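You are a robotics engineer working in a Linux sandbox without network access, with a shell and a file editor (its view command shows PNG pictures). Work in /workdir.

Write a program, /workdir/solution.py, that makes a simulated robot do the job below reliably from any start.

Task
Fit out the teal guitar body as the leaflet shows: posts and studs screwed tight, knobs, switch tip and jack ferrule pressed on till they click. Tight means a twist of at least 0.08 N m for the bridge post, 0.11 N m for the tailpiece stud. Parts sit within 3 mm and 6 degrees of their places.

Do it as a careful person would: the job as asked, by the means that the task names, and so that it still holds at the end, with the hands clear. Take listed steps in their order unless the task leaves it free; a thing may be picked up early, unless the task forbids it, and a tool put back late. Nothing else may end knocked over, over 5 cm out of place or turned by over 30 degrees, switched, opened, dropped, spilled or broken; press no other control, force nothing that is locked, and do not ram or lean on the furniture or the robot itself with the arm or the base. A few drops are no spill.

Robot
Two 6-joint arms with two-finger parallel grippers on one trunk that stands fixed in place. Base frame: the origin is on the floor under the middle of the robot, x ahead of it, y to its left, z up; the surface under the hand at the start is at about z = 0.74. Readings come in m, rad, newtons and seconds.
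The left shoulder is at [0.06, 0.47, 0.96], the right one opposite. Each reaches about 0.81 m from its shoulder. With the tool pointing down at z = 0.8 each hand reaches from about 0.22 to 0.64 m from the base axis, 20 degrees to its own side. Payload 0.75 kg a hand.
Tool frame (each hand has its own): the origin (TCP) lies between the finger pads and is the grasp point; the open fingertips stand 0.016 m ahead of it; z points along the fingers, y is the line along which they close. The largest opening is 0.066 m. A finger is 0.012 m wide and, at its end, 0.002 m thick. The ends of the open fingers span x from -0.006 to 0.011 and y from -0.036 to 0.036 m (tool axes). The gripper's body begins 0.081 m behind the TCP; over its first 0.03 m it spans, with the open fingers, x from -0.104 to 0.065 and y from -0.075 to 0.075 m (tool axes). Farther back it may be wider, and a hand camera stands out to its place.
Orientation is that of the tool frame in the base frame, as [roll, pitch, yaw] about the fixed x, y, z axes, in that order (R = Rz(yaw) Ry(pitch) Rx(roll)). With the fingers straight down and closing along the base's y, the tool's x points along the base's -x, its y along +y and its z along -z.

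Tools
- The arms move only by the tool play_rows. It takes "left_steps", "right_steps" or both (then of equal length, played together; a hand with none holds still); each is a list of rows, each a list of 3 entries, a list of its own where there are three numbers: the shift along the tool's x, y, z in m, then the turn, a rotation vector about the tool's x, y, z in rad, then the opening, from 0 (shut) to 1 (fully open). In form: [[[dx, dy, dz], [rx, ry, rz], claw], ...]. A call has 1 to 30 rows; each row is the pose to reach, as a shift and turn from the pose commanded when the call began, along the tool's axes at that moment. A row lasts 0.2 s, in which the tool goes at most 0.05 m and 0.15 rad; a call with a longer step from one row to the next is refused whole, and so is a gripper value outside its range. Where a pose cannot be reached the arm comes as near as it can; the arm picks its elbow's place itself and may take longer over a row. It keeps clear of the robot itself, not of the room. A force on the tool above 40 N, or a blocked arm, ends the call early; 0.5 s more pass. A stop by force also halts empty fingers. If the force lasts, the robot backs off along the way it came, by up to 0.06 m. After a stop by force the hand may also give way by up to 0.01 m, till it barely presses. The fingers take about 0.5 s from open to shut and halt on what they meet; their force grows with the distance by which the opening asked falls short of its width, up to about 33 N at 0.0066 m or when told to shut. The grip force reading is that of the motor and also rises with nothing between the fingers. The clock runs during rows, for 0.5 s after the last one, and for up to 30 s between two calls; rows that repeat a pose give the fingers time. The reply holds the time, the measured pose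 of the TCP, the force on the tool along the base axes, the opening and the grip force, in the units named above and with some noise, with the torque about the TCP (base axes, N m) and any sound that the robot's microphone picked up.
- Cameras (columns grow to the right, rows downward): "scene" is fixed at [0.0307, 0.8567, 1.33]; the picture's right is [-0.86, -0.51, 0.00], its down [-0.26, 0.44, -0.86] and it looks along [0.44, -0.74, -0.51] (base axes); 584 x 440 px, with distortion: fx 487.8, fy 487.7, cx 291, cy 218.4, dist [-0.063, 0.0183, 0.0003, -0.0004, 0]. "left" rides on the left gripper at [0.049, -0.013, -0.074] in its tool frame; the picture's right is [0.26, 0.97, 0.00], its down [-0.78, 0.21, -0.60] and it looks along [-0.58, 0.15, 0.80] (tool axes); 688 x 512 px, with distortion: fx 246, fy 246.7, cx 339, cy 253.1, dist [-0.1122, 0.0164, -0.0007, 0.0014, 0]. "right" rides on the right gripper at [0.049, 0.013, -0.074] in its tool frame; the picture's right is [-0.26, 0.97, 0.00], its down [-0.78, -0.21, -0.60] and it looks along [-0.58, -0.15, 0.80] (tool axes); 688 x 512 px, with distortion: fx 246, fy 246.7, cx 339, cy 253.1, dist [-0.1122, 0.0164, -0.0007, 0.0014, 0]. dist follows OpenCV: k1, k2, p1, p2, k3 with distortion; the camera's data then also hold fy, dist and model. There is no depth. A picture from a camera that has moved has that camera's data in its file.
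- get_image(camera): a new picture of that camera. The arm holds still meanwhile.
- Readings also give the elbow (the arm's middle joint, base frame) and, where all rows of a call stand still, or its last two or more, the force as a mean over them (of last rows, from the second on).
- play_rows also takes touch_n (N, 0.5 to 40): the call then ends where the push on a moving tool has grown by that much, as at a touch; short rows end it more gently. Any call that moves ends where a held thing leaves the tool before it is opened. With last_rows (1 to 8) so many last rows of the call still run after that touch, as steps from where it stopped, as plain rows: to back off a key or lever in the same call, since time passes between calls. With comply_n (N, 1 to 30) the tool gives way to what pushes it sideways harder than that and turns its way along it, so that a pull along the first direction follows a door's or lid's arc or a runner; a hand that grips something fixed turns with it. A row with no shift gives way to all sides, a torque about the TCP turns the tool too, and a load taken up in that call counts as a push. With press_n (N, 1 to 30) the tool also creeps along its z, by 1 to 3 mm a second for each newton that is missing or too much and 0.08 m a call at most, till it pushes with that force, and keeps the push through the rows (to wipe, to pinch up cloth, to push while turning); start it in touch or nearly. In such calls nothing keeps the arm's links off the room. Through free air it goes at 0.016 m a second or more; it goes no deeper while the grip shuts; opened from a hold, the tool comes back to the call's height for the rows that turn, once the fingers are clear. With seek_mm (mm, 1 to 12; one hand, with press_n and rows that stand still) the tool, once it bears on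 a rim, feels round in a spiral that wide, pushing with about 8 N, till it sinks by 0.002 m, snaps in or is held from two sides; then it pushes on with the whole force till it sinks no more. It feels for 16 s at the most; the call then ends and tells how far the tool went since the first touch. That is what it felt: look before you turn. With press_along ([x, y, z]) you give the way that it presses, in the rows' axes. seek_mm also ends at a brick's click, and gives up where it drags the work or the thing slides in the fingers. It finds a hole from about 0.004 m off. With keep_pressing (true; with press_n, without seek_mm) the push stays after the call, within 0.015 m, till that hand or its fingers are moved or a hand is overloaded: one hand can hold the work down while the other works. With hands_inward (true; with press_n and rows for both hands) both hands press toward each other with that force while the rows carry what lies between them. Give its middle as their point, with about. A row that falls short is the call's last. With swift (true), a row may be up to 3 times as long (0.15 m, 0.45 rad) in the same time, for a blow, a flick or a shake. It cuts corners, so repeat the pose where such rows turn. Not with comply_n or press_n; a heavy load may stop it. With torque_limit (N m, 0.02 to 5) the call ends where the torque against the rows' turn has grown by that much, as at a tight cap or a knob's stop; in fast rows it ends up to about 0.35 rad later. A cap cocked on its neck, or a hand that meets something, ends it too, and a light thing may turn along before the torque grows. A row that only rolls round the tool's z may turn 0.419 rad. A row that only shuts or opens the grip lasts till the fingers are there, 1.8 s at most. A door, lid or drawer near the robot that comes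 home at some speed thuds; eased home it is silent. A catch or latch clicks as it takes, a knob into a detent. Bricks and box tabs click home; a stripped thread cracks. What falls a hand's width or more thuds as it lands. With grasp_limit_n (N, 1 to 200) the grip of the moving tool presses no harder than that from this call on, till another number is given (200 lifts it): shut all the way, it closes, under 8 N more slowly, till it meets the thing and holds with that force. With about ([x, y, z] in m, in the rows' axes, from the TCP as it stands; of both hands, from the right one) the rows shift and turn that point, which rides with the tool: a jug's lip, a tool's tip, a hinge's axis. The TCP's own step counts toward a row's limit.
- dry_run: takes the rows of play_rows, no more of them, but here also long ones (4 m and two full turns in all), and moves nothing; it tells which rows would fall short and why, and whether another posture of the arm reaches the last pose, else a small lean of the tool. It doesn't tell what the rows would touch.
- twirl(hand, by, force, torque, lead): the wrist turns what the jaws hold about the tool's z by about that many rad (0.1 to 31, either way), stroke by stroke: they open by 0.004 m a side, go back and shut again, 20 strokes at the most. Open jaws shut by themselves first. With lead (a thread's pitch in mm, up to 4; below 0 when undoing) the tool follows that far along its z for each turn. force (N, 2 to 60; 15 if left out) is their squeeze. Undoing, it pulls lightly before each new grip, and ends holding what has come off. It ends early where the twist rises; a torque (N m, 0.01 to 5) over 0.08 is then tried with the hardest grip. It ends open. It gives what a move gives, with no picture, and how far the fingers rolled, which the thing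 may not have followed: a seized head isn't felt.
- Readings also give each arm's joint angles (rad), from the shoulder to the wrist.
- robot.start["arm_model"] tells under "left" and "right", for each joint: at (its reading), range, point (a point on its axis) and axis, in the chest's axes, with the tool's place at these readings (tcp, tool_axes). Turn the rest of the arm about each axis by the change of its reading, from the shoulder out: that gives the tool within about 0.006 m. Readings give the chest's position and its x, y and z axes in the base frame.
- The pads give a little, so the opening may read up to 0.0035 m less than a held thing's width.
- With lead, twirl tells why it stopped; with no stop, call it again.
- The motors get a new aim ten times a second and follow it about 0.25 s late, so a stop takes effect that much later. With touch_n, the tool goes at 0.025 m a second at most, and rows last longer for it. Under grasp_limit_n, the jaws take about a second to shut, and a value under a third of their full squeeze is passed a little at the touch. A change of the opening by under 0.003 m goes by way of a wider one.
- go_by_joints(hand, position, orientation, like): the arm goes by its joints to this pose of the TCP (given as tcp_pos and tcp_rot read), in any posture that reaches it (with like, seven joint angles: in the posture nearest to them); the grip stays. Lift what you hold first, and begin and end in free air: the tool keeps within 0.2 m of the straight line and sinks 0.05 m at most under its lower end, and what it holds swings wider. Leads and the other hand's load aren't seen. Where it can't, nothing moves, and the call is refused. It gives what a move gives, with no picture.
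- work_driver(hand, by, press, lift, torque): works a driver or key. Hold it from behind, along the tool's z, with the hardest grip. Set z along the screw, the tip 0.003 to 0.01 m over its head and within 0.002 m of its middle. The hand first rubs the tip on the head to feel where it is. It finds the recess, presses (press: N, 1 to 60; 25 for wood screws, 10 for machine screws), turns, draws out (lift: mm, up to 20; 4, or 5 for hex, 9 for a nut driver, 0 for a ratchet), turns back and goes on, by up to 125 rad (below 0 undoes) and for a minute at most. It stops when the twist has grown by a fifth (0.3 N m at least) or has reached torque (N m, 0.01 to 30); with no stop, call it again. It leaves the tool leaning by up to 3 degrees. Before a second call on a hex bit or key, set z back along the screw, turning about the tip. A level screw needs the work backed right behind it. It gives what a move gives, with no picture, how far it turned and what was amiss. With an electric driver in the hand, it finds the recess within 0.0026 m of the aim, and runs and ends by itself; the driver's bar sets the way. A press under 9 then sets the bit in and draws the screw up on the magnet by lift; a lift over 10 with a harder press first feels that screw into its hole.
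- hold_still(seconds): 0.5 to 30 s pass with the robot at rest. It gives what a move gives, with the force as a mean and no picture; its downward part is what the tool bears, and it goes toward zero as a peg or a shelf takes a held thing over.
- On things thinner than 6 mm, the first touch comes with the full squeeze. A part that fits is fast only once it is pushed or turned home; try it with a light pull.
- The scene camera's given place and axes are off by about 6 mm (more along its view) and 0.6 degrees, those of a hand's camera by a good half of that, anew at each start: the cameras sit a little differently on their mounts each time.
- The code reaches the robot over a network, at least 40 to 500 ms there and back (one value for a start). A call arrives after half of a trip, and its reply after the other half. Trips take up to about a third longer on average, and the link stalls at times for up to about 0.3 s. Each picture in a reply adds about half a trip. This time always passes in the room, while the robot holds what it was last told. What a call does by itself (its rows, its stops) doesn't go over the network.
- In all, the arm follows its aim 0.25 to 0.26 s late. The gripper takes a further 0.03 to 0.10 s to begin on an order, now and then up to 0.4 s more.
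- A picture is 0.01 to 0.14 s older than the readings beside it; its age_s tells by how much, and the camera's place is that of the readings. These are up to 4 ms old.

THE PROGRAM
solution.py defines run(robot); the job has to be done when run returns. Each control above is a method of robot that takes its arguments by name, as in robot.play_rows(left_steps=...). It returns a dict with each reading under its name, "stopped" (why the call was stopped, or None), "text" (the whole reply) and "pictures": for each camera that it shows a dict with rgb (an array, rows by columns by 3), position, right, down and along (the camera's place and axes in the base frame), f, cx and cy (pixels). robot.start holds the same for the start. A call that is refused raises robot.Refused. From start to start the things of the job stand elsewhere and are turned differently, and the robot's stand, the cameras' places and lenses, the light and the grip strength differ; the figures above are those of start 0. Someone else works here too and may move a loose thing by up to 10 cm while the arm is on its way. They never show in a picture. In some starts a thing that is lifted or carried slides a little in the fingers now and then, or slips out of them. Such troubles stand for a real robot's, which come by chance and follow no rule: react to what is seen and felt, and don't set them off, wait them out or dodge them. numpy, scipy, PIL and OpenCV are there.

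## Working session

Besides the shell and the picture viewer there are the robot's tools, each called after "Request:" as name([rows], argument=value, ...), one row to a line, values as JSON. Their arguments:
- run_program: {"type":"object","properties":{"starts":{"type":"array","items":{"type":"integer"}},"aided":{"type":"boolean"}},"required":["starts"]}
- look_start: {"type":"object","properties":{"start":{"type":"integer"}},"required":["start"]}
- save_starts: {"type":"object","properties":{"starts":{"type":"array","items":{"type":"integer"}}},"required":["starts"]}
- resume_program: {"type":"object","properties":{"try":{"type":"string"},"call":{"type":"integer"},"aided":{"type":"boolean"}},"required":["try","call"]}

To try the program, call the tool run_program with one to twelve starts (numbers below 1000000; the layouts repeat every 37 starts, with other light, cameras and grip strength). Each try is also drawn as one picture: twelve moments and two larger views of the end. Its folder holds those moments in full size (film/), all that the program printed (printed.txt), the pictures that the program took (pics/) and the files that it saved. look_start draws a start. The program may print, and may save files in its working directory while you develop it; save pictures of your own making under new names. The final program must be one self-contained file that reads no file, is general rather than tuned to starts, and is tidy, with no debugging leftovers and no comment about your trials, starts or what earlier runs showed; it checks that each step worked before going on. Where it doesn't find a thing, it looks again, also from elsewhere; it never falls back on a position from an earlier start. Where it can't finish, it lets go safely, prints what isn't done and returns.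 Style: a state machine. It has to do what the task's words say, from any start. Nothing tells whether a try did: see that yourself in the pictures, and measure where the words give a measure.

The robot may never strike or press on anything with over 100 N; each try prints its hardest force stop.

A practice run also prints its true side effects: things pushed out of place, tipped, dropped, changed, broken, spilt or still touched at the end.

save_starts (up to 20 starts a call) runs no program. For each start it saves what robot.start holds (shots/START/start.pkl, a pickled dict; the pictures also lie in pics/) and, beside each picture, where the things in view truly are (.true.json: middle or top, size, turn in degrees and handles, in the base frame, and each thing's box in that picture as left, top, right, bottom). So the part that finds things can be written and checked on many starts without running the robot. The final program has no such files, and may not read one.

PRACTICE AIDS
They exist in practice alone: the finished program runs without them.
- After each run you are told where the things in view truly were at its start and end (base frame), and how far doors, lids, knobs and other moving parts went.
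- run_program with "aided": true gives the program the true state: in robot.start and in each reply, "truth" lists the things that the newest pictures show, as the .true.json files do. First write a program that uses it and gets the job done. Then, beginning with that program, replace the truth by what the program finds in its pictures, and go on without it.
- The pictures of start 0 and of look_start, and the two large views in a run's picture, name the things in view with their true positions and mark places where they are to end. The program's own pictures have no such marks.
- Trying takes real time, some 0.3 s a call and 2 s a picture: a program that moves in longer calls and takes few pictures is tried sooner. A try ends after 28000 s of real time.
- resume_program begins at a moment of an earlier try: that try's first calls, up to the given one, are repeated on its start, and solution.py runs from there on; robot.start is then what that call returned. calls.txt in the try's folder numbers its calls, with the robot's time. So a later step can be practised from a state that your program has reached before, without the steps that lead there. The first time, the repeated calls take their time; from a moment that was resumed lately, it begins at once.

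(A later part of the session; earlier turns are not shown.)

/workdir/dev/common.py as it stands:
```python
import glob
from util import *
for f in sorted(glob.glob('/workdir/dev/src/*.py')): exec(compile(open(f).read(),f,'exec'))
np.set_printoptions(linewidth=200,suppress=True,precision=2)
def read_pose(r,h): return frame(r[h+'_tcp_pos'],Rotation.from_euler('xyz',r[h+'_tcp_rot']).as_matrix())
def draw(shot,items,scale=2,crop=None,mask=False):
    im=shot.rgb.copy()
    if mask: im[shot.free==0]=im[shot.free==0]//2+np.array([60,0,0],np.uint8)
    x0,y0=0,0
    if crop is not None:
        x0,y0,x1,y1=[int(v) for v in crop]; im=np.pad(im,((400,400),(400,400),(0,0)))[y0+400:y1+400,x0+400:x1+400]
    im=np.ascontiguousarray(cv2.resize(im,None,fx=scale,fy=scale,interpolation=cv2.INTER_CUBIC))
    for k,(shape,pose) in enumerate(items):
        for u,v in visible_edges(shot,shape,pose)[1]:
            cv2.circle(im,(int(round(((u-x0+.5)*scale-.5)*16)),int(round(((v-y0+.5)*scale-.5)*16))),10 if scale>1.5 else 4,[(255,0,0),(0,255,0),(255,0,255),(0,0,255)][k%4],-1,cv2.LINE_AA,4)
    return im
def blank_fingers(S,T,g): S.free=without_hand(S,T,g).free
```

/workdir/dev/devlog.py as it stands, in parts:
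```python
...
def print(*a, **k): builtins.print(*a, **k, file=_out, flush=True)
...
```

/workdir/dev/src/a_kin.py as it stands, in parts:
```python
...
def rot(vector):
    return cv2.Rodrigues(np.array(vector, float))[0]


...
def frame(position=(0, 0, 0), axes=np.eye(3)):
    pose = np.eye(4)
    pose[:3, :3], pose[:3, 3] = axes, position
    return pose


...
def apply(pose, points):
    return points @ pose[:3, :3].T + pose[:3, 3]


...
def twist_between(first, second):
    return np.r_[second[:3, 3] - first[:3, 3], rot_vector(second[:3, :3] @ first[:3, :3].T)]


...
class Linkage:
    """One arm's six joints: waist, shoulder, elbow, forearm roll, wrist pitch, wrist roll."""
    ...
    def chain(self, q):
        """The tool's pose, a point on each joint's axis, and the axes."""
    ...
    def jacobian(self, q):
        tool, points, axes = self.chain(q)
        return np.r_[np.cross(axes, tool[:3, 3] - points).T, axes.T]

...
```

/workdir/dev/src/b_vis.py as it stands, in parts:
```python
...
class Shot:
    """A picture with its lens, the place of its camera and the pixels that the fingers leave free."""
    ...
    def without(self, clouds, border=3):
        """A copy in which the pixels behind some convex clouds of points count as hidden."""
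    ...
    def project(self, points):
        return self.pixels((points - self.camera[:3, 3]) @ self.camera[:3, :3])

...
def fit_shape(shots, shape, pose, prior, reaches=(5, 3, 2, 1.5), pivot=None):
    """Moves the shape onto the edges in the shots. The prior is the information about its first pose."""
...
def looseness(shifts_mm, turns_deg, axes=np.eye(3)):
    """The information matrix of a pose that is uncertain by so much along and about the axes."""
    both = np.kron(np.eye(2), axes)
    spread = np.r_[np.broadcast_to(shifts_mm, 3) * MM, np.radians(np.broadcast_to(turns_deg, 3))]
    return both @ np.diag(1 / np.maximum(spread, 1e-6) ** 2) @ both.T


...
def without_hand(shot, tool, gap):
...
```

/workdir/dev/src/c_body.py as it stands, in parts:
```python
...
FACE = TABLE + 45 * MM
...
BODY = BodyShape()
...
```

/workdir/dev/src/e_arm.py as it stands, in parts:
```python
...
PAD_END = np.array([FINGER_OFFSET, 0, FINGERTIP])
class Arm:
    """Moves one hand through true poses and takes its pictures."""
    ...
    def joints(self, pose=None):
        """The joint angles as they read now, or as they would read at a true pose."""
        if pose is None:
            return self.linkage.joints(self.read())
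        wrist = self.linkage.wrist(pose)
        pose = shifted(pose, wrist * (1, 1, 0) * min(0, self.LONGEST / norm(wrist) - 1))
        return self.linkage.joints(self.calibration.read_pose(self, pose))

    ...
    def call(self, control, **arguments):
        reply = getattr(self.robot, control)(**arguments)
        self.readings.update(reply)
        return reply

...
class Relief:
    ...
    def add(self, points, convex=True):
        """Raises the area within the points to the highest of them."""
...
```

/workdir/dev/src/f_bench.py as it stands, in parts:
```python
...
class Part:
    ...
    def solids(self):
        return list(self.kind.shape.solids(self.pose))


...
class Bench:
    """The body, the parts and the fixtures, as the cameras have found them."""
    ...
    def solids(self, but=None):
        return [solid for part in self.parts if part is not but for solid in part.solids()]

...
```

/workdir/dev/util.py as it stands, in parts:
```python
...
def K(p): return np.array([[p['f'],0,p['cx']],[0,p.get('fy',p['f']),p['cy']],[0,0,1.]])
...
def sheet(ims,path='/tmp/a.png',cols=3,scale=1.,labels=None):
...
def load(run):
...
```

```bash
cd /workdir/dev; cat > v.py <<'E'
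# usage: v.py run call[,call..] [scale] [cols] [crop half-size around fit]  -> /tmp/a.png with overlays of notes
import sys
from common import *
KINDS = {k.name: k for ks in Bench.SIDES.values() for k in ks}
def shots_of(run):
    L,P=load(run); G=[l for l in L if l['name']=='get_image']; out={}
    for l,p in zip(G,P):
        cam=[n for n in l['notes'] if 'camera' in n]
        out[l['n']]=(l,p,cam[0] if cam else None)
    return L,out
def shot_at(out,n):
    l,p,c=out[n]; S=Shot(p)
    if c: S.camera=c['camera']; S=without_hand(S,c['T'],c['gap'])
    return S
if __name__=='__main__':
    run=sys.argv[1]; L,out=shots_of(run); sc=float(sys.argv[3]) if len(sys.argv)>3 else 1; cols=int(sys.argv[4]) if len(sys.argv)>4 else 2; half=int(sys.argv[5]) if len(sys.argv)>5 else 0
    plain=len(sys.argv)>6
    ims=[];lab=[]
    for n in sys.argv[2].split(','):
        n=min(out,key=lambda k:abs(k-int(n))); S=shot_at(out,n); l,p,c=out[n]
        items=[(KINDS[x['kind']].shape,x['pose']) for x in l['notes'] if x.get('kind')]
        crop=None
        if half:
            u,v=S.project(apply(items[-1][1],items[-1][0].corners.mean(0))) if items else S.project(apply(c['T'],PAD_END)); crop=(u-half,v-half,u+half,v+half)
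        ims.append(draw(S,[] if plain else items,sc,crop)); lab.append('%d %s'%(n,l['tag']))
    sheet(ims,cols=cols,labels=lab)
E
python3 v.py 013_start2 11,13,15,165,168,170 0.9 2; grep -n "see pickguard\|see switch" ../runs/013_start*/out.txt | cut -c1-150
```

```text
../runs/013_start1/out.txt:6:   see pickguard 0.757 0 1.04(568,375) 0.41(279,128) 0.37(269,535)
../runs/013_start1/out.txt:10:   see switch tip 0.74 0 0.91(622,359) 0.46(782,259) 0.42(230,311)
../runs/013_start2/out.txt:8:   see pickguard 0.757 0 1.10(538,469) 0.32(405,454) 0.32(455,447)
../runs/013_start2/out.txt:12:   see switch tip 0.74 0 1.09(619,420) 0.68(703,92) 0.56(628,230)
../runs/013_start3/out.txt:6:   see pickguard 0.757 0 0.90(574,326) 0.43(288,83) 0.40(288,75)
../runs/013_start3/out.txt:11:   see switch tip 0.74 0 0.82(471,439) 0.76(752,236) 0.55(705,126)
../runs/013_start3/out.txt:12:   see switch tip 0.74 85 0.65(760,230) 0.60(244,577) 0.58(661,312)
../runs/013_start3/out.txt:218:   see switch washer 0.756 0 0.55(405,309) 0.25(369,361) -0.52(644,599)
../runs/013_start5/out.txt:7:   see pickguard 0.757 0 0.80(593,441) 0.39(290,196) 0.23(283,181)
../runs/013_start5/out.txt:13:   see switch tip 0.74 0 0.81(349,432) 0.58(782,357) 0.52(731,384)
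../runs/013_start5/out.txt:14:   see switch tip 0.74 85 0.69(233,459) 0.58(293,472) 0.55(796,358)
../runs/013_start8/out.txt:6:   see pickguard 0.757 0 1.10(588,342) 0.42(280,497) 0.41(302,88)
../runs/013_start8/out.txt:10:   see switch tip 0.74 0 1.00(472,343) 0.66(258,581) 0.48(267,581)
```

View /tmp/a.png

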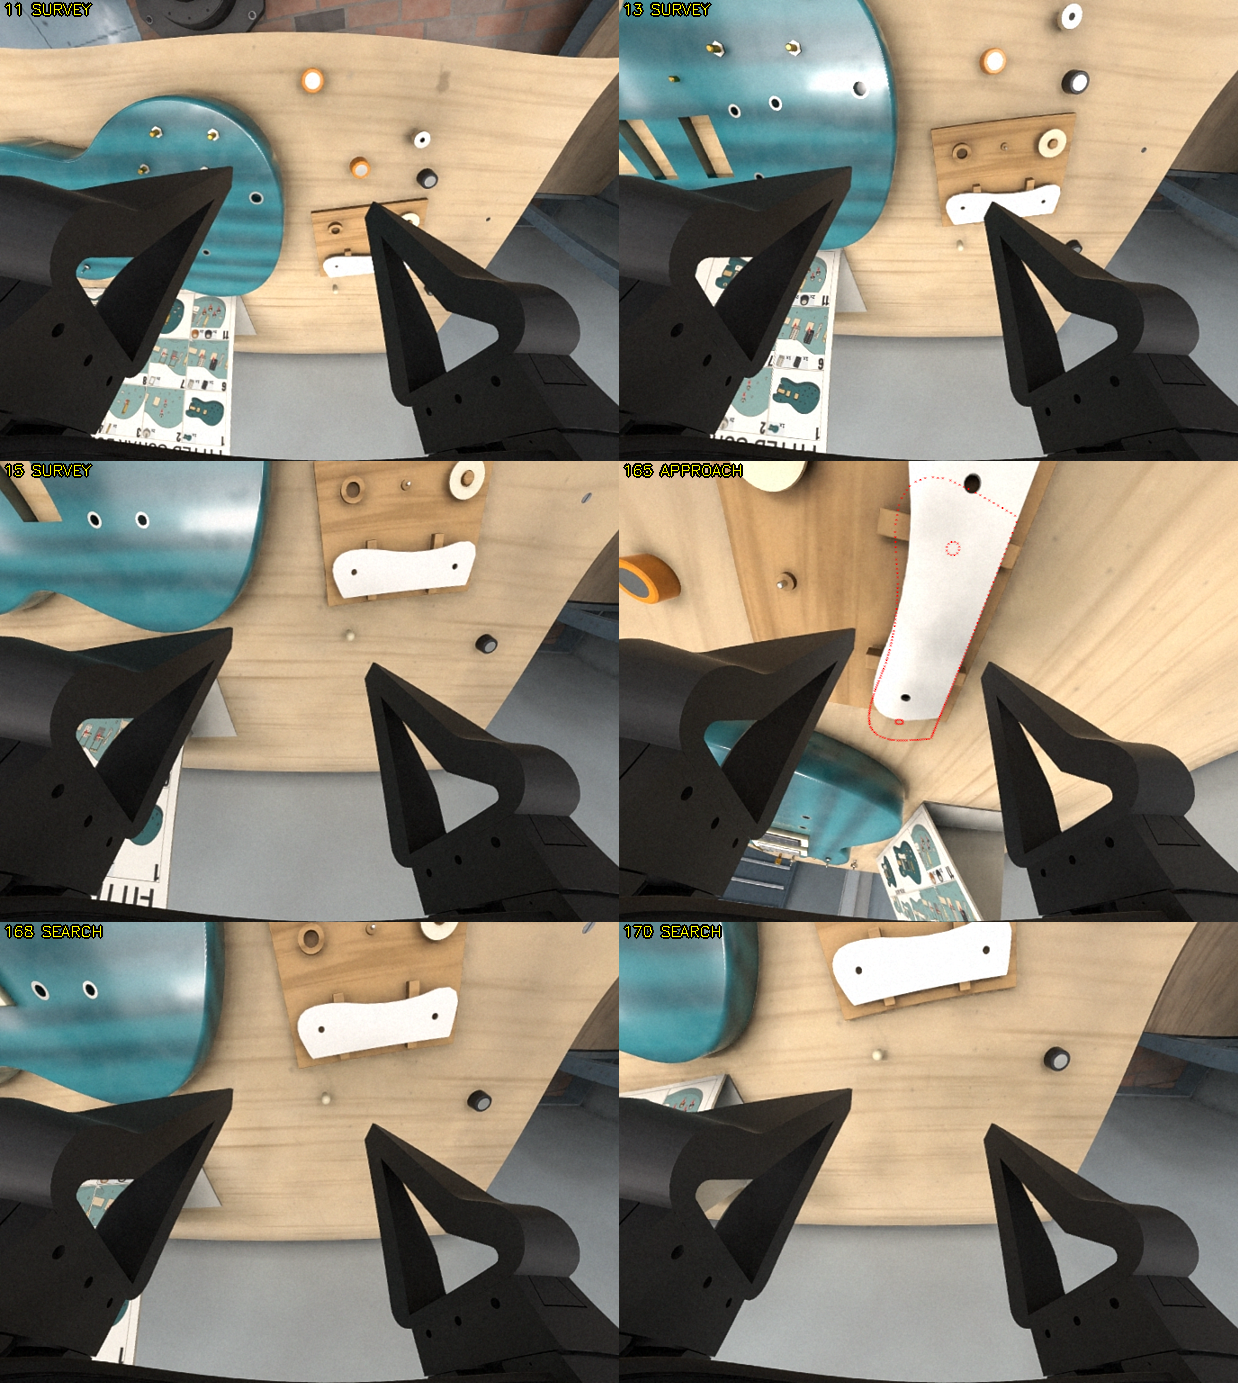

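```bash
cd /workdir/dev; grep -n "STEP 7" -A42 ../runs/013_start1/out.txt | cut -c1-150; grep -n "STEP 10" -A42 ../runs/013_start1/out.txt | cut -c1-150;  grep -n "STEP 11" -B32 ../runs/013_start1/out.txt | cut -c1-150
```

```text
52:STEP 7 silver pickup #54 t109
53- PLAN #54 t109
54-   plan right cost 0.3 gcost 0.0 lean 4 seats 1 [ 0.   0.2 17.8] places 31
55- APPROACH #54 t109
56-    travel#55 [ 0.  -0.3  0.1] gap 64.4
57-   fit#56 0.71 [ 1.4  0.7 -0.5  0.2 -0.8  0.4]
58- TAKE #56 t117
59-    settle#57 [-0.2 -0.7 -0.6]
60-    settle#58 [-0.1 -0.2  0.3]
61-    gap 37.4 30.4
62- CARRY #59 t121
63-   dest 0 [463.1 -55.2 770. ] tilt 0 lean 4 cost 0.1 + 0.0 stretch 0.572
64-    travel#60 [2.  0.3 0.6] gap 37.4
65-   cal#61 [-0.1 -0.2 -0. ]
66-   fit#61 0.79 [-0.9 -0.   1.9 -1.1  1.9 -0.8]
67- INSERT #61 t124
68-    sink[5.] [-1.4 -0.2 -2.  -0.2] F [ 9 11  3]
69-    sink[2.] [-1.4 -0.1 -1.9  0. ] F [ 1  1 -2]
70-    stir[ 0.  -3.   0.8  1. ] [-1.  -0.2 -2.4  0.2] F [-1  0  3]
71-    sink[-15.   2.] [ 1.1  0.4 -6.3  0.2] F [0 0 6]
72-    stir[-15.  -14.1   0.8   1. ] [ 2.5  0.4 -7.9 -0. ] F [-5 -6  4]
73-    stir[-13.3 -14.1   1.6   2. ] [ 2.5  0.2 -8.  -0.2] F [-1 -2  6]
74-    stir[-13.3 -14.1   2.4   3. ] [ 2.5 -0.  -8.1 -0.4] F [8 7 8]
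75- VERIFY #70 t140
76-   cal#72 [-0.2  0.3 -0.2]
77-   fit#72 0.78 [ 1.2  0.   0.1  0.5 -0.8  0.7]
78-  VERDICT 0.78 [ 1.2  0.   0.1  0.5 -0.8  0.7]
79-STEP 8 pickup ring #72 t141
80- PLAN #72 t141
81-   plan right cost 3.0 gcost 0.0 lean 24 seats 1 [-0.  -1.2  4. ] places 31
82- APPROACH #72 t141
83-    travel#73 [-2.3  0.8 -1.5] gap 64.4
84-   fit#74 0.87 [ 0.4  0.5 -0.4  0.3 -0.1 -0.1]
85- TAKE #74 t145
86-    settle#75 [-0.6 -0.2 -0. ]
87-    settle#76 [-0.8 -0.2 -0.5]
88-    gap 45.9 31.0
89- CARRY #77 t149
90-   dest 0 [462.7  29.7 785. ] tilt 0 lean 24 cost 2.0 + 0.0 stretch 0.590
91-    travel#79 [ 0.6 -0.5 -0.8] gap 45.9
92-   cal#80 [ 0.6 -0.2 -0.1]
93-   fit#80 0.89 [-0.1  0.1  0.5 -0.1  0.1  0. ]
94- INSERT #80 t157
127:STEP 10 pickguard #103 t194
128- PLAN #103 t194
129-   plan left cost 0.4 gcost 0.0 lean 4 seats 1 [-10.4   4.   -0.3] places 61
130- APPROACH #105 t198
131-    travel#106 [-1.3  1.1 -3.2] gap 63.0
132-   fit#107 0.85 [ 1.   4.6  0.4 -0.4  0.2  0.2]
133- TAKE #107 t202
134-    settle#109 [-0.4 -1.4  2. ]
135-    settle#114 [3.2 0.4 2.1]
136-    gap 38.4 30.8
137- CARRY #115 t210
138-   dest 0 [390.5 -22.6 785. ] tilt 0 lean 4 cost 31.3 + 0.0 stretch 0.580
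139-    travel#116 [ 0.3  1.5 -2.6] gap 38.4
140-   fit#117 0.74 [ 0.1  0.5  0.3 -0.6  0.2  0.2]
141- INSERT #117 t215
142-    sink[10.9] [-0.4  1.6  9.  -0. ] F [-8 12  1]
143-    sink[7.9] [ 0.3  0.5  7.5 -0. ] F [-8 13  0]
144-    stir[5.9 2.9 0.8 1. ] [ 0.2 -0.7  4.2  0.1] F [-10  13   4]
145-    stir[3.7 2.9 1.6 2. ] [ 0.4 -1.1  4.2 -0. ] F [ 4 -6 10]
146-    sink[21.9] [-2.4  0.8  6.9  0.6] F [ 0 -2 -5]
147-    sink[10.9] [-1.7  0.8  5.3  0.1] F [ 5 -9  1]
148-    sink[7.9] [-1.7  0.8  5.3  0.1] F [-4  6 -1]
149-    stir[5.9 2.9 0.8 1. ] [-0.3 -0.5  5.6 -0.3] F [ 3 -4  1]
150-    stir[3.7 2.9 1.6 2. ] [-0.3 -0.1  4.6 -0.2] F [ 1 -2  4]
151-    sink[21.9] [-2.   1.6 15.1 -0.1] F [-5  6 -2]
152- CARRY #127 t231
153-   dest 0 [390.5 -22.6 785. ] tilt 0 lean 3 cost 32.3 + 0.0 stretch 0.582
154-    travel#128 [ 0.8 -0.4  7.7] gap 38.4
155-   fit#129 0.78 [ 0.1 -0.2 -0.   1.1  0.   0.4]
156- INSERT #129 t233
157-    sink[10.9] [-0.5 -0.6  4.6  0.1] F [  7 -11   5]
158-    sink[7.9] [-0.5 -0.6  4.6  0.1] F [  8 -11   4]
159-    stir[5.9 2.9 0.8 1. ] [-0.7 -0.3  4.6 -0.3] F [-4  4  2]
160-    stir[3.7 2.9 1.6 2. ] [-0.9  0.4  4.7 -0.2] F [-2  3  4]
161-    sink[21.9] [-3.2  1.3  9.6  0.9] F [ 1 -3 -7]
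162-    sink[10.9] [-1.2  0.2 11.1  0.1] F [ 3 -4  1]
163-    sink[7.9] [-0.4 -0.8 10.8 -0.3] F [ 3 -6  2]
164-    stir[5.9 2.9 0.8 1. ] [-0.1 -0.2  6.5 -0.6] F [-8 12  5]
165-    stir[3.7 2.9 1.6 2. ] [-0.9  0.4  4.6 -0.3] F [0 1 6]
166-    sink[21.9] [-0.8  4.   9.4  0.7] F [-1  0 -4]
167- CARRY #139 t249
168-   dest 0 [390.5 -22.6 785. ] tilt 0 lean 4 cost 32.3 + 0.0 stretch 0.578
169-    travel#140 [-2.  -0.3 -0.7] gap 38.4
279-   dest 0 [390.3 -22.4 785. ] tilt 0 lean 4 cost 0.2 + 0.0 stretch 0.579
280-    travel#230 [-0.3  2.6 -3.2] gap 38.5
281-   fit#231 0.72 [ 0.3 -0.2  0.  -0.5  1.5  0.2]
282- INSERT #231 t382
283-    sink[10.9] [1.3 0.3 8.9 0. ] F [ 3 -5  1]
284-    sink[7.9] [ 1.1 -0.1  7.5  0. ] F [ 4 -5  1]
285-    stir[5.9 2.9 0.8 1. ] [ 0.3 -0.4  4.   0.3] F [ 1 -1  4]
286-    stir[3.7 2.9 1.6 2. ] [ 0.4 -0.4  4.   0.3] F [-1  2  6]
287-    sink[21.9] [-2.6  1.7  4.8 -1.2] F [  7 -10  -7]
288-    sink[10.9] [-1.8  1.7  3.7 -0.5] F [  8 -10   0]
289-    sink[7.9] [-1.8  1.8  3.7 -0.5] F [ 6 -9 -2]
290-    stir[5.9 2.9 0.8 1. ] [-0.7  0.6  5.2  0. ] F [-9 14  1]
291-    stir[3.7 2.9 1.6 2. ] [0.4 0.4 3.9 0.3] F [ 3 -3  5]
292-    sink[21.9] [-1.9  1.8  6.1 -0.6] F [ 4 -5 -6]
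293- CARRY #241 t398
294-   dest 0 [390.3 -22.4 785. ] tilt 0 lean 4 cost 0.2 + 0.0 stretch 0.577
295-    travel#242 [ 0.1 -0.5  4.7] gap 38.4
296-   fit#243 0.78 [ 0.  -0.4  0.6 -5.3  0.   0.2]
297- INSERT #243 t400
298-    sink[10.9] [-0.4  0.2  9.6 -0.2] F [-9 13  2]
299-    sink[7.9] [ 0.1 -0.2  8.2 -0.2] F [-2  4  1]
300-    stir[5.9 2.9 0.8 1. ] [ 1.2 -1.6  7.2  0.1] F [ 4 -5  9]
301-    stir[3.7 2.9 1.6 2. ] [ 0.7 -1.   7.   0.2] F [-2  3  8]
302-    sink[21.9] [-2.8  3.5 11.4  0.3] F [-5  7 -2]
303-    sink[10.9] [-0.9  0.7 10.1  0.3] F [ 3 -6  2]
304-    sink[7.9] [-1.   0.5  6.3 -0.1] F [ 3 -6  2]
305-    stir[5.9 2.9 0.8 1. ] [-1.   0.7  1.3 -0.3] F [ 0 -1  1]
306-    sink[0. 2.] [-0.9  0.6  0.7 -0.3] F [  7 -11   8]
307- VERIFY #254 t416
308-   cal#256 [ 1.2 -0.4 -0.2]
309-   fit#256 0.79 [ 0.4 -0.4 -0.4 -0.4  0.5  0.3]
310-  VERDICT 0.79 [ 0.4 -0.4 -0.4 -0.4  0.5  0.3]
311:STEP 11 jack ferrule #256 t417
```

```bash
cd /workdir/dev; cat > t1.py <<'E'
from v import *
L,out=shots_of('013_start1'); ims=[]
for n in (117,256):
    S=shot_at(out,n); l,p,c=out[n]
    parts=[Part(KINDS[k],T) for k,T,_ in c['parts']]
    sol=[s for q in parts for s in q.solids() if s[:,2].max()>FACE]
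    C=S.without(sol)
    f=fit_shape([C],BODY,c['body'],looseness(3,1),(4,2.5,1.5,1.5),c['T'][:3,3]); print(f.support,f.length,twist_between(c['body'],f.pose)*1e3)
    ims.append(draw(C,[(BODY,c['body'])]+[(KINDS[x['kind']].shape,x['pose']) for x in l['notes'] if x.get('kind')],1.8,mask=True))
sheet(ims,cols=1)
E
python3 t1.py
```

```text
0.9610966532390837 136.5437339106655 [ 0.2  -0.38 -0.23 -3.44 -0.02 -2.02]
0.9107022123273213 494.84311102096 [ 0.01 -0.01  0.02 -0.58 -1.34 -0.34]
```

View /tmp/a.png

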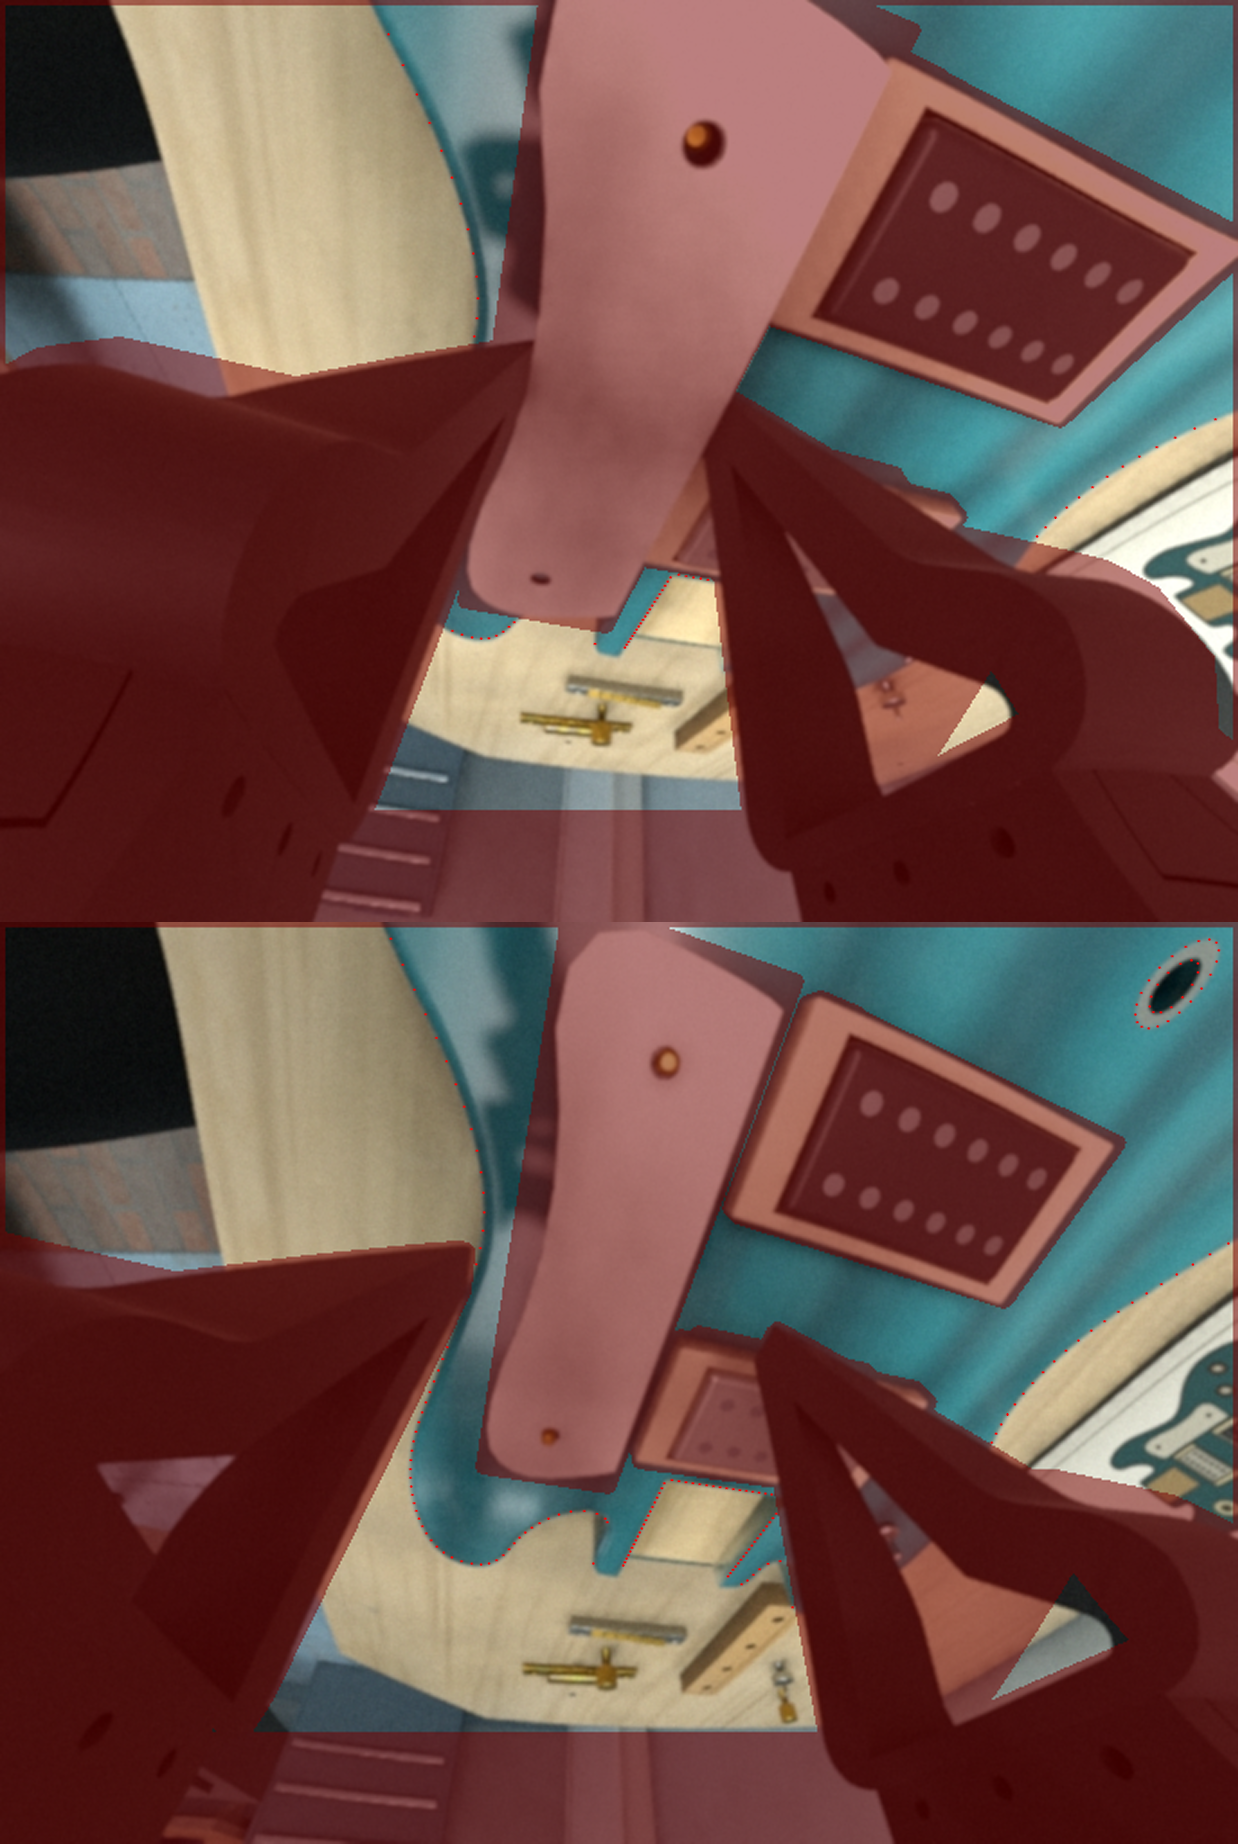

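```bash
cd /workdir/dev; cat > jl.py <<'E'
# usage: jl.py run from to  : joint-level view of calls
import sys
from common import *
def track(run):
    L=pickle.load(open('/workdir/runs/%s/log.pkl'%run,'rb')); cmd={}; out=[]
    import json
    for l in L:
        if l['name']=='get_image': continue
        a=l['args']; r=l['reply']; h=a.get('hand') or ('left' if 'left_steps' in a else 'right')
        if h not in cmd: cmd[h]=read_pose(l['before'],h)
        if l['name']=='go_by_joints': cmd[h]=frame(a['position'],Rotation.from_euler('xyz',a['orientation']).as_matrix())
        elif l['name']=='play_rows': s=a[h+'_steps'][-1]; cmd[h]=cmd[h]@frame(s[0],rot(s[1]))
        if r['stopped']: cmd[h]=read_pose(r,h)
        out.append((l,h,cmd[h].copy(),read_pose(r,h)))
    return out
def linkage_of(out,h):
    from scipy.optimize import least_squares
    P=[(T,np.array(l['reply'][h+'_elbow'])) for l,hh,c,T in out if hh==h][:60]
    def f(s):
        k=Linkage(s); return np.concatenate([k.chain(k.joints(T))[1][2]-e for T,e in P])
    return Linkage(least_squares(f,[.06,.47 if h=='left' else -.47,.96]).x)
if __name__=='__main__':
    out=track(sys.argv[1]); K={}
    np.set_printoptions(precision=1)
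    for l,h,c,T in out:
        if int(sys.argv[2])<=l['n']<=int(sys.argv[3]):
            k=K.setdefault(h,None) or linkage_of(out,h); K[h]=k
            q=k.joints(T); qc=k.joints(c); q0=k.joints(read_pose(l['before'],h)); r=l['reply']
            w=np.r_[r[h+'_contact_force'],r[h+'_wrist_torque']]; tau=-k.jacobian(q).T@w
            print(l['n'],l['tag'][:4],h[0],len(l['args'].get(h+'_steps',[])),'t%.1f'%r['time'],'dq',(q-q0)*1e3,'cmd-q',(qc-q)*1e3,'tau/K',tau/Arm.STIFFNESS*1e3,'z %.1f'%(T[2,3]*1e3),'cz %.1f'%(c[2,3]*1e3))
E
python3 jl.py 013_start1 55 71;echo; python3 jl.py 013_start1 106 128
```

```text
55 APPR r 29 t117.0 dq [-195.1 -792.3 1595.6  252.4 -633.9 3066. ] cmd-q [-1.3 -5.7 -2.   1.3 -4.8 -4.3] tau/K [-0.1  2.1 -0.1  0.1 -2.   0.3] z 794.5 cz 796.8
57 TAKE r 2 t118.3 dq [ -1.4  39.1   2.6  -5.4 -47.7  -4.8] cmd-q [-2.8 -2.4 -1.  -0.3 -2.1 -4.5] tau/K [-0.4  3.5  3.2 -0.5  0.8 -1.9] z 781.1 cz 782.1
58 TAKE r 2 t119.3 dq [ -0.6  26.8   3.2  -6.  -29.8   6.6] cmd-q [-3.6 -3.6 -1.6  1.5  1.4 -0.6] tau/K [ 0.4  2.9  2.7  0.1  0.3 -1.8] z 771.7 cz 773.2
59 TAKE r 1 t120.8 dq [-0.8  1.2 -0.7  2.1  1.3 -3.6] cmd-q [-2.8 -4.8 -0.9 -0.6  0.2  3. ] tau/K [-0.6  2.6 -3.6 -0.4 -5.   0. ] z 771.4 cz 773.2
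60 CARR r 14 t124.3 dq [    8.3   574.8 -1331.2    51.3   752.8  -170.6] cmd-q [ -2.6  -6.4 -13.6   1.1  -2.5  -4.1] tau/K [  1.1  -1.6  -4.9   0.8 -11.4  -0.1] z 824.6 cz 832.4
62 INSE r 2 t125.7 dq [ -0.6  -6.9  56.5  -4.3 -75.1  -6.9] cmd-q [  1.2 -29.3   9.8  -7.4 -13.5   1.2] tau/K [-1.  11.5 15.6 -0.9 22.1 -1.9] z 812.3 cz 826.5
63 INSE r 1 t126.6 dq [ 1.  -4.9  9.6 -2.5 -9.7 -0.7] cmd-q [ -0.7 -22.5  -6.3  -4.6   0.7  -0.9] tau/K [ 0.2 -2.   0.1 -0.4  3.6 -2. ] z 812.4 cz 827.4
64 INSE r 7 t128.6 dq [ 0.2  0.3  1.  -2.1 -2.2 -3. ] cmd-q [ -1.8 -14.5  -8.5  -2.4  -0.9   1.5] tau/K [-0.7  4.3  1.3 -1.  -3.4  0.2] z 812.0 cz 823.1
65 INSE r 4 t130.0 dq [ -2.   -1.6  17.6  -0.4 -30.9   0.7] cmd-q [  0.1   5.  -14.8  -2.6   3.9   2.7] tau/K [-0.3 10.6  5.1 -0.7 -2.8 -0.3] z 808.0 cz 809.6
66 INSE r 7 t132.1 dq [ -1.2   8.2 -10.9  -1.5   4.4   3.1] cmd-q [ 1.4 -7.  -5.9 -1.1  2.1 -0.6] tau/K [  0.3   5.1  -2.8   0.4 -12.6  -0.8] z 806.5 cz 812.3
67 INSE r 7 t134.1 dq [ 1.  -3.1  6.8 -3.5 -6.1  4.6] cmd-q [ 2.3 -7.7  1.2  2.2  1.5 -3.2] tau/K [ 0.8 10.2  4.   1.  -2.4 -1.7] z 806.4 cz 810.4
68 INSE r 7 t136.1 dq [ -0.1  -5.8  12.1  -1.  -11.4   5.9] cmd-q [ 4.4 -5.9  1.9  3.1  7.3 -8.6] tau/K [ 0.9 20.1 18.4  1.3 18.3 -3.8] z 806.3 cz 808.9
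69 INSE r 1 t138.0 dq [ 0.4  0.4 -0.7 -0.   0.4  0.3] cmd-q [ 4.1 -6.2  2.6  3.1  6.9 -9. ] tau/K [ 0.2 -3.1 -2.6  0.2 -1.8  0.1] z 806.3 cz 808.9
70 INSE r 7 t140.2 dq [ -0.2 -36.  -29.1   2.5  70.6  -5.1] cmd-q [  0.4 -39.3 -10.1  -0.7  -2.8   0. ] tau/K [ 0.1 -4.7  2.2  0.  11.6  0.5] z 834.9 cz 861.0
71 VERI r 1 t141.4 dq [-0.5 -4.2  2.2  1.3  0.6  1. ] cmd-q [  0.9 -35.2 -12.3  -2.   -3.4  -1. ] tau/K [  0.4  -4.9  -7.8   0.2 -12.    0.2] z 836.6 cz 861.0

106 APPR l 15 t201.7 dq [ 182.2  968.3 -913.   -79.2  -63.9 1537.6] cmd-q [ 3.  -1.5 -6.3 -3.6 -0.2  3.2] tau/K [-0.6  5.2  4.1 -0.5  2.  -0.3] z 793.7 cz 796.3
108 TAKE l 2 t203.2 dq [  9.7  29.4   3.9  -2.9 -18.    6.5] cmd-q [ 5.  -8.2 -4.8 -5.2 -5.2  6.4] tau/K [ 0.3  3.5 -0.9  0.3 -6.2  0.1] z 777.4 cz 783.1
109 TAKE l 2 t204.2 dq [ 6.4  0.7 -2.2 -5.5 -5.6  6. ] cmd-q [  0.8 -35.6  -2.6  -1.3  -2.9   3.5] tau/K [-0.1 -1.1  7.4 -0.1 14.9 -1.2] z 777.7 cz 797.3
110 TAKE l 3 t205.5 dq [ -3.5   1.8   7.5   1.1 -22.7   6.7] cmd-q [-1.7 -2.2 -7.   3.3  6.  -3.1] tau/K [-0.3  5.2  3.3  0.2  0.5 -0.2] z 774.9 cz 777.8
111 TAKE l 1 t206.3 dq [-0.4  8.3  1.8  1.1  5.6 -5.2] cmd-q [ -1.9  -3.1 -17.5   3.9   8.3  -5.5] tau/K [ -0.1  -1.3  -8.   -0.1 -13.    1.3] z 770.0 cz 776.2
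112 TAKE l 1 t207.1 dq [ -1.1   5.4 -12.6   2.4  14.2  -2.9] cmd-q [ -0.8  -8.5 -10.5   1.5  -3.2  -5.1] tau/K [  0.2  -1.6  -9.1   0.1 -15.5   1.2] z 770.4 cz 777.7
113 TAKE l 2 t208.2 dq [  0.1  -5.   14.5  -4.4 -21.   -2. ] cmd-q [  1.9 -31.6 -12.    1.3   6.8  -3.1] tau/K [-0.2 -1.4  9.9 -0.1 19.8 -0.3] z 769.4 cz 789.3
114 TAKE l 1 t209.0 dq [-0.3  0.1 -1.3  1.7 12.3 -1.3] cmd-q [  3.  -31.7 -18.9   2.4   3.4   5. ] tau/K [-0.  -6.5 -2.2  0.1  3.1  0.5] z 769.6 cz 791.4
115 TAKE l 1 t210.5 dq [ 0.3 -1.  -0.8  2.4  2.2  1.9] cmd-q [  2.7 -30.7 -18.1   0.    1.2   3.1] tau/K [-0.3  0.2  0.7 -0.6  1.2 -1. ] z 770.3 cz 791.4
116 CARR l 19 t215.0 dq [-820.   182.8 -520.9   31.2  277.2 -851.6] cmd-q [  2.3  -1.  -14.3  -1.    6.4  -0.9] tau/K [ 0.5  4.5  2.5  0.4 -0.  -0.4] z 815.1 cz 820.1
118 INSE l 2 t216.3 dq [ -0.2  21.  -12.3   7.1  10.   -1.6] cmd-q [ -1.2  -6.3 -18.9   0.4   4.   -1.9] tau/K [ -0.2  -6.  -12.6  -0.2 -25.6   1. ] z 806.2 cz 815.8
119 INSE l 1 t217.2 dq [ -0.2   7.9 -10.8   0.2   1.5  -0.4] cmd-q [ -1.6  -6.6 -16.7   0.3   3.4  -2.5] tau/K [ -0.3  -6.7 -13.3  -0.4 -26.5   0.4] z 804.8 cz 813.9
120 INSE l 7 t219.2 dq [-1.9  5.3  0.8  1.4 -9.7 -4. ] cmd-q [ -0.2  -3.  -13.7  -1.2   3.7   1.2] tau/K [  0.9   0.1  -9.8   0.5 -26.6   0.6] z 801.5 cz 807.5
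121 INSE l 7 t221.3 dq [  0.2   8.7 -17.5  -0.6  13.1   2. ] cmd-q [ -0.  -12.5  10.5  -0.6 -12.    0.9] tau/K [-0.2 23.7 17.3 -0.5 13.5  0.1] z 801.5 cz 805.9
122 INSE l 6 t223.1 dq [ -1.7  -2.8  -4.   -0.7  22.5 -13.8] cmd-q [  2.1 -41.3   2.    0.3   3.   13.3] tau/K [ 1.1 -9.1 -3.5  0.5  3.9  3.6] z 804.1 cz 828.0
123 INSE l 3 t224.3 dq [ 1.  -0.1  5.8 -0.1 -9.4 11.2] cmd-q [  1.1 -28.7   8.9   0.2 -12.8   3. ] tau/K [ 0.5  7.2 10.   0.6 16.5  0.8] z 802.5 cz 817.0
124 INSE l 1 t225.2 dq [0. 0. 0. 0. 0. 0.] cmd-q [  2.  -23.4  -1.9   0.2  -7.2   4.3] tau/K [  0.2  -6.2  -7.6   0.2 -11.6   1.3] z 802.5 cz 817.1
125 INSE l 7 t227.2 dq [ 0.6 -0.6  0.6  0.1 -9.   7.5] cmd-q [  2.3 -10.9  -8.7   0.1  -0.6  -1.7] tau/K [-0.3  5.   5.6 -0.1  7.8  0.3] z 802.8 cz 812.0
126 INSE l 7 t229.3 dq [ 0.6 -0.2  3.7 -0.7 -3.1 -2. ] cmd-q [ 2.3 -9.7 -9.2  0.9  1.4 -2.8] tau/K [ 0.5  8.1  5.5  0.4  3.  -0.7] z 801.8 cz 810.4
127 INSE l 6 t231.1 dq [ -0.5  -3.8 -28.9   0.3  50.4  -4.1] cmd-q [  3.3 -30.7  -6.2   1.   -5.1  -2. ] tau/K [  0.8  -7.5  -8.3   0.4 -12.    0.3] z 812.3 cz 832.6
128 CARR l 7 t233.2 dq [ -0.3   1.4  24.5   1.8 -40.1  -0.5] cmd-q [  1.1 -27.1   2.7  -1.2  -3.3   1.8] tau/K [-0.9  4.2  8.8 -0.3 18.   0.8] z 804.4 cz 819.8
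```

```bash
cd /workdir/runs; ls 013_start1 013_start1/pics | head -20; cat 013_start1/printed.txt | tail -5; cd ../dev; cat > t2.py <<'E'
import pickle,glob,json
import numpy as np
for f in sorted(glob.glob('/workdir/runs/01*/log.pkl')):
    L=pickle.load(open(f,'rb'))
    for i,l in enumerate(L):
        t=l['reply']['text']
        if 'heard' in t:
            h='left' if 'left_steps' in l['args'] else 'right'
            print(f[14:24],i,l['tag'],[x for x in t.split('\n') if 'heard' in x],{k:v for k,v in l['args'].items() if 'steps' not in k})
            for m in L[i-3:i+3]:
                r=m['reply']
                if h+'_tcp_pos' in r: print('     ',m['name'],np.array(r[h+'_tcp_pos'])*1e3,r[h+'_contact_force'],r[h+'_finger_gap'])
S={}
for f in glob.glob('/workdir/shots/*/pics/*.true.json'):
    for t in json.load(open(f))['things']:
        if t['tilt']==0: S.setdefault(t['name'],set()).add((tuple(t['size']),tuple(t['foot_top_z'])))
for k,v in S.items(): print(k,v)
E
python3 t2.py
```

```text
013_start1:
calls.txt
film
film.png
log.pkl
out.txt
pics
printed.txt
snaps.pkl
solution.py

013_start1/pics:
000_left.json
000_left.png
000_right.json
000_right.png
000_scene.json
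000_scene.png
003_left.json
003_left.png
calls 333 pics 67 sim 505 wall 850 cpu 63 left [12, 13, 14, 15, 16, 17]
011_start1 232  ['heard: snap'] {}
      play_rows [379.1 151.7 822.8] [0.4, -0.7, 2.4] 0.0228
      play_rows [378.7 152.4 818.7] [0.9, -1.7, 3.0] 0.0228
      play_rows [376.9 153.6 810.5] [-1.6, 1.7, 2.3] 0.0228
      play_rows [377.2 153.4 806.1] [-1.1, 0.7, 6.8] 0.0228
      play_rows [377.4 153.3 806. ] [-0.4, 1.5, 16.4] 0.0228
      play_rows [377.5 153.3 805.8] [-0.7, 1.6, 18.4] 0.0228
011_start1 315  ['heard: snap'] {}
      play_rows [410.  207.5 799.7] [3.0, -0.6, 11.0] 0.0176
      play_rows [410.  207.5 799.6] [0.8, 0.2, 15.1] 0.0176
      play_rows [410.1 207.4 799.5] [5.0, -2.4, 21.9] 0.0176
      play_rows [410.1 207.4 799.4] [2.9, -1.3, 24.5] 0.0176
      play_rows [409.9 207.5 799.8] [5.0, -2.1, 6.1] 0.0176
      play_rows [410.8 208.8 799.8] [3.0, -0.2, 5.8] 0.0274
011_start1 317  ['heard: pop'] {}
      play_rows [410.1 207.4 799.5] [5.0, -2.4, 21.9] 0.0176
      play_rows [410.1 207.4 799.4] [2.9, -1.3, 24.5] 0.0176
      play_rows [409.9 207.5 799.8] [5.0, -2.1, 6.1] 0.0176
      play_rows [410.8 208.8 799.8] [3.0, -0.2, 5.8] 0.0274
      play_rows [409.3 207.  827.4] [0.6, -0.5, -4.7] 0.0276
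neck pickup {((0.038, 0.07, 0.025), (0.74, 0.765))}
pickup ring {((0.047, 0.09, 0.008), (0.74, 0.748))}
bridge pickup {((0.038, 0.07, 0.025), (0.74, 0.765))}
guitar bridge {((0.014, 0.092, 0.013), (0.74, 0.753))}
tailpiece {((0.018, 0.102, 0.012), (0.74, 0.752))}
white pickguard {((0.154, 0.047, 0.003), (0.757, 0.76))}
switch washer {((0.033, 0.033, 0.002), (0.756, 0.758))}
bridge post {((0.02, 0.02, 0.029), (0.74, 0.769))}
tailpiece stud {((0.017, 0.017, 0.031), (0.74, 0.771))}
volume knob {((0.024, 0.024, 0.015), (0.74, 0.755))}
tone knob {((0.024, 0.024, 0.015), (0.74, 0.755))}
switch tip {((0.011, 0.011, 0.018), (0.74, 0.758))}
```

```bash
cd /workdir/dev; python3 v.py 013_start1 258,264,279 3 3 70; cp /tmp/a.png /tmp/b.png;  python3 v.py 013_start1 258,264,279 3 3 70 plain; python3 - <<'E'
import cv2,numpy as np
cv2.imwrite('/tmp/a.png',np.vstack([cv2.imread('/tmp/b.png'),cv2.imread('/tmp/a.png')]))
import pickle,glob
for f in sorted(glob.glob('/workdir/runs/01[13]*/log.pkl')):
    L=pickle.load(open(f,'rb')); last=None
    for i,l in enumerate(L):
        for t in l['reply'].get('truth') or []:
            if 'ferrule' in t['name']:
                v={k:x for k,x in t.items() if k!='box'}
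                if v!=last: print(f[14:24],i,v); last=v
E
```

```text
013_start2 51 {'name': 'jack ferrule', 'centre': [0.346, 0.505, 0.75], 'size': [0.02, 0.02, 0.02], 'yaw': 57.0, 'tilt': 0, 'foot_top_z': [0.74, 0.76]}
```

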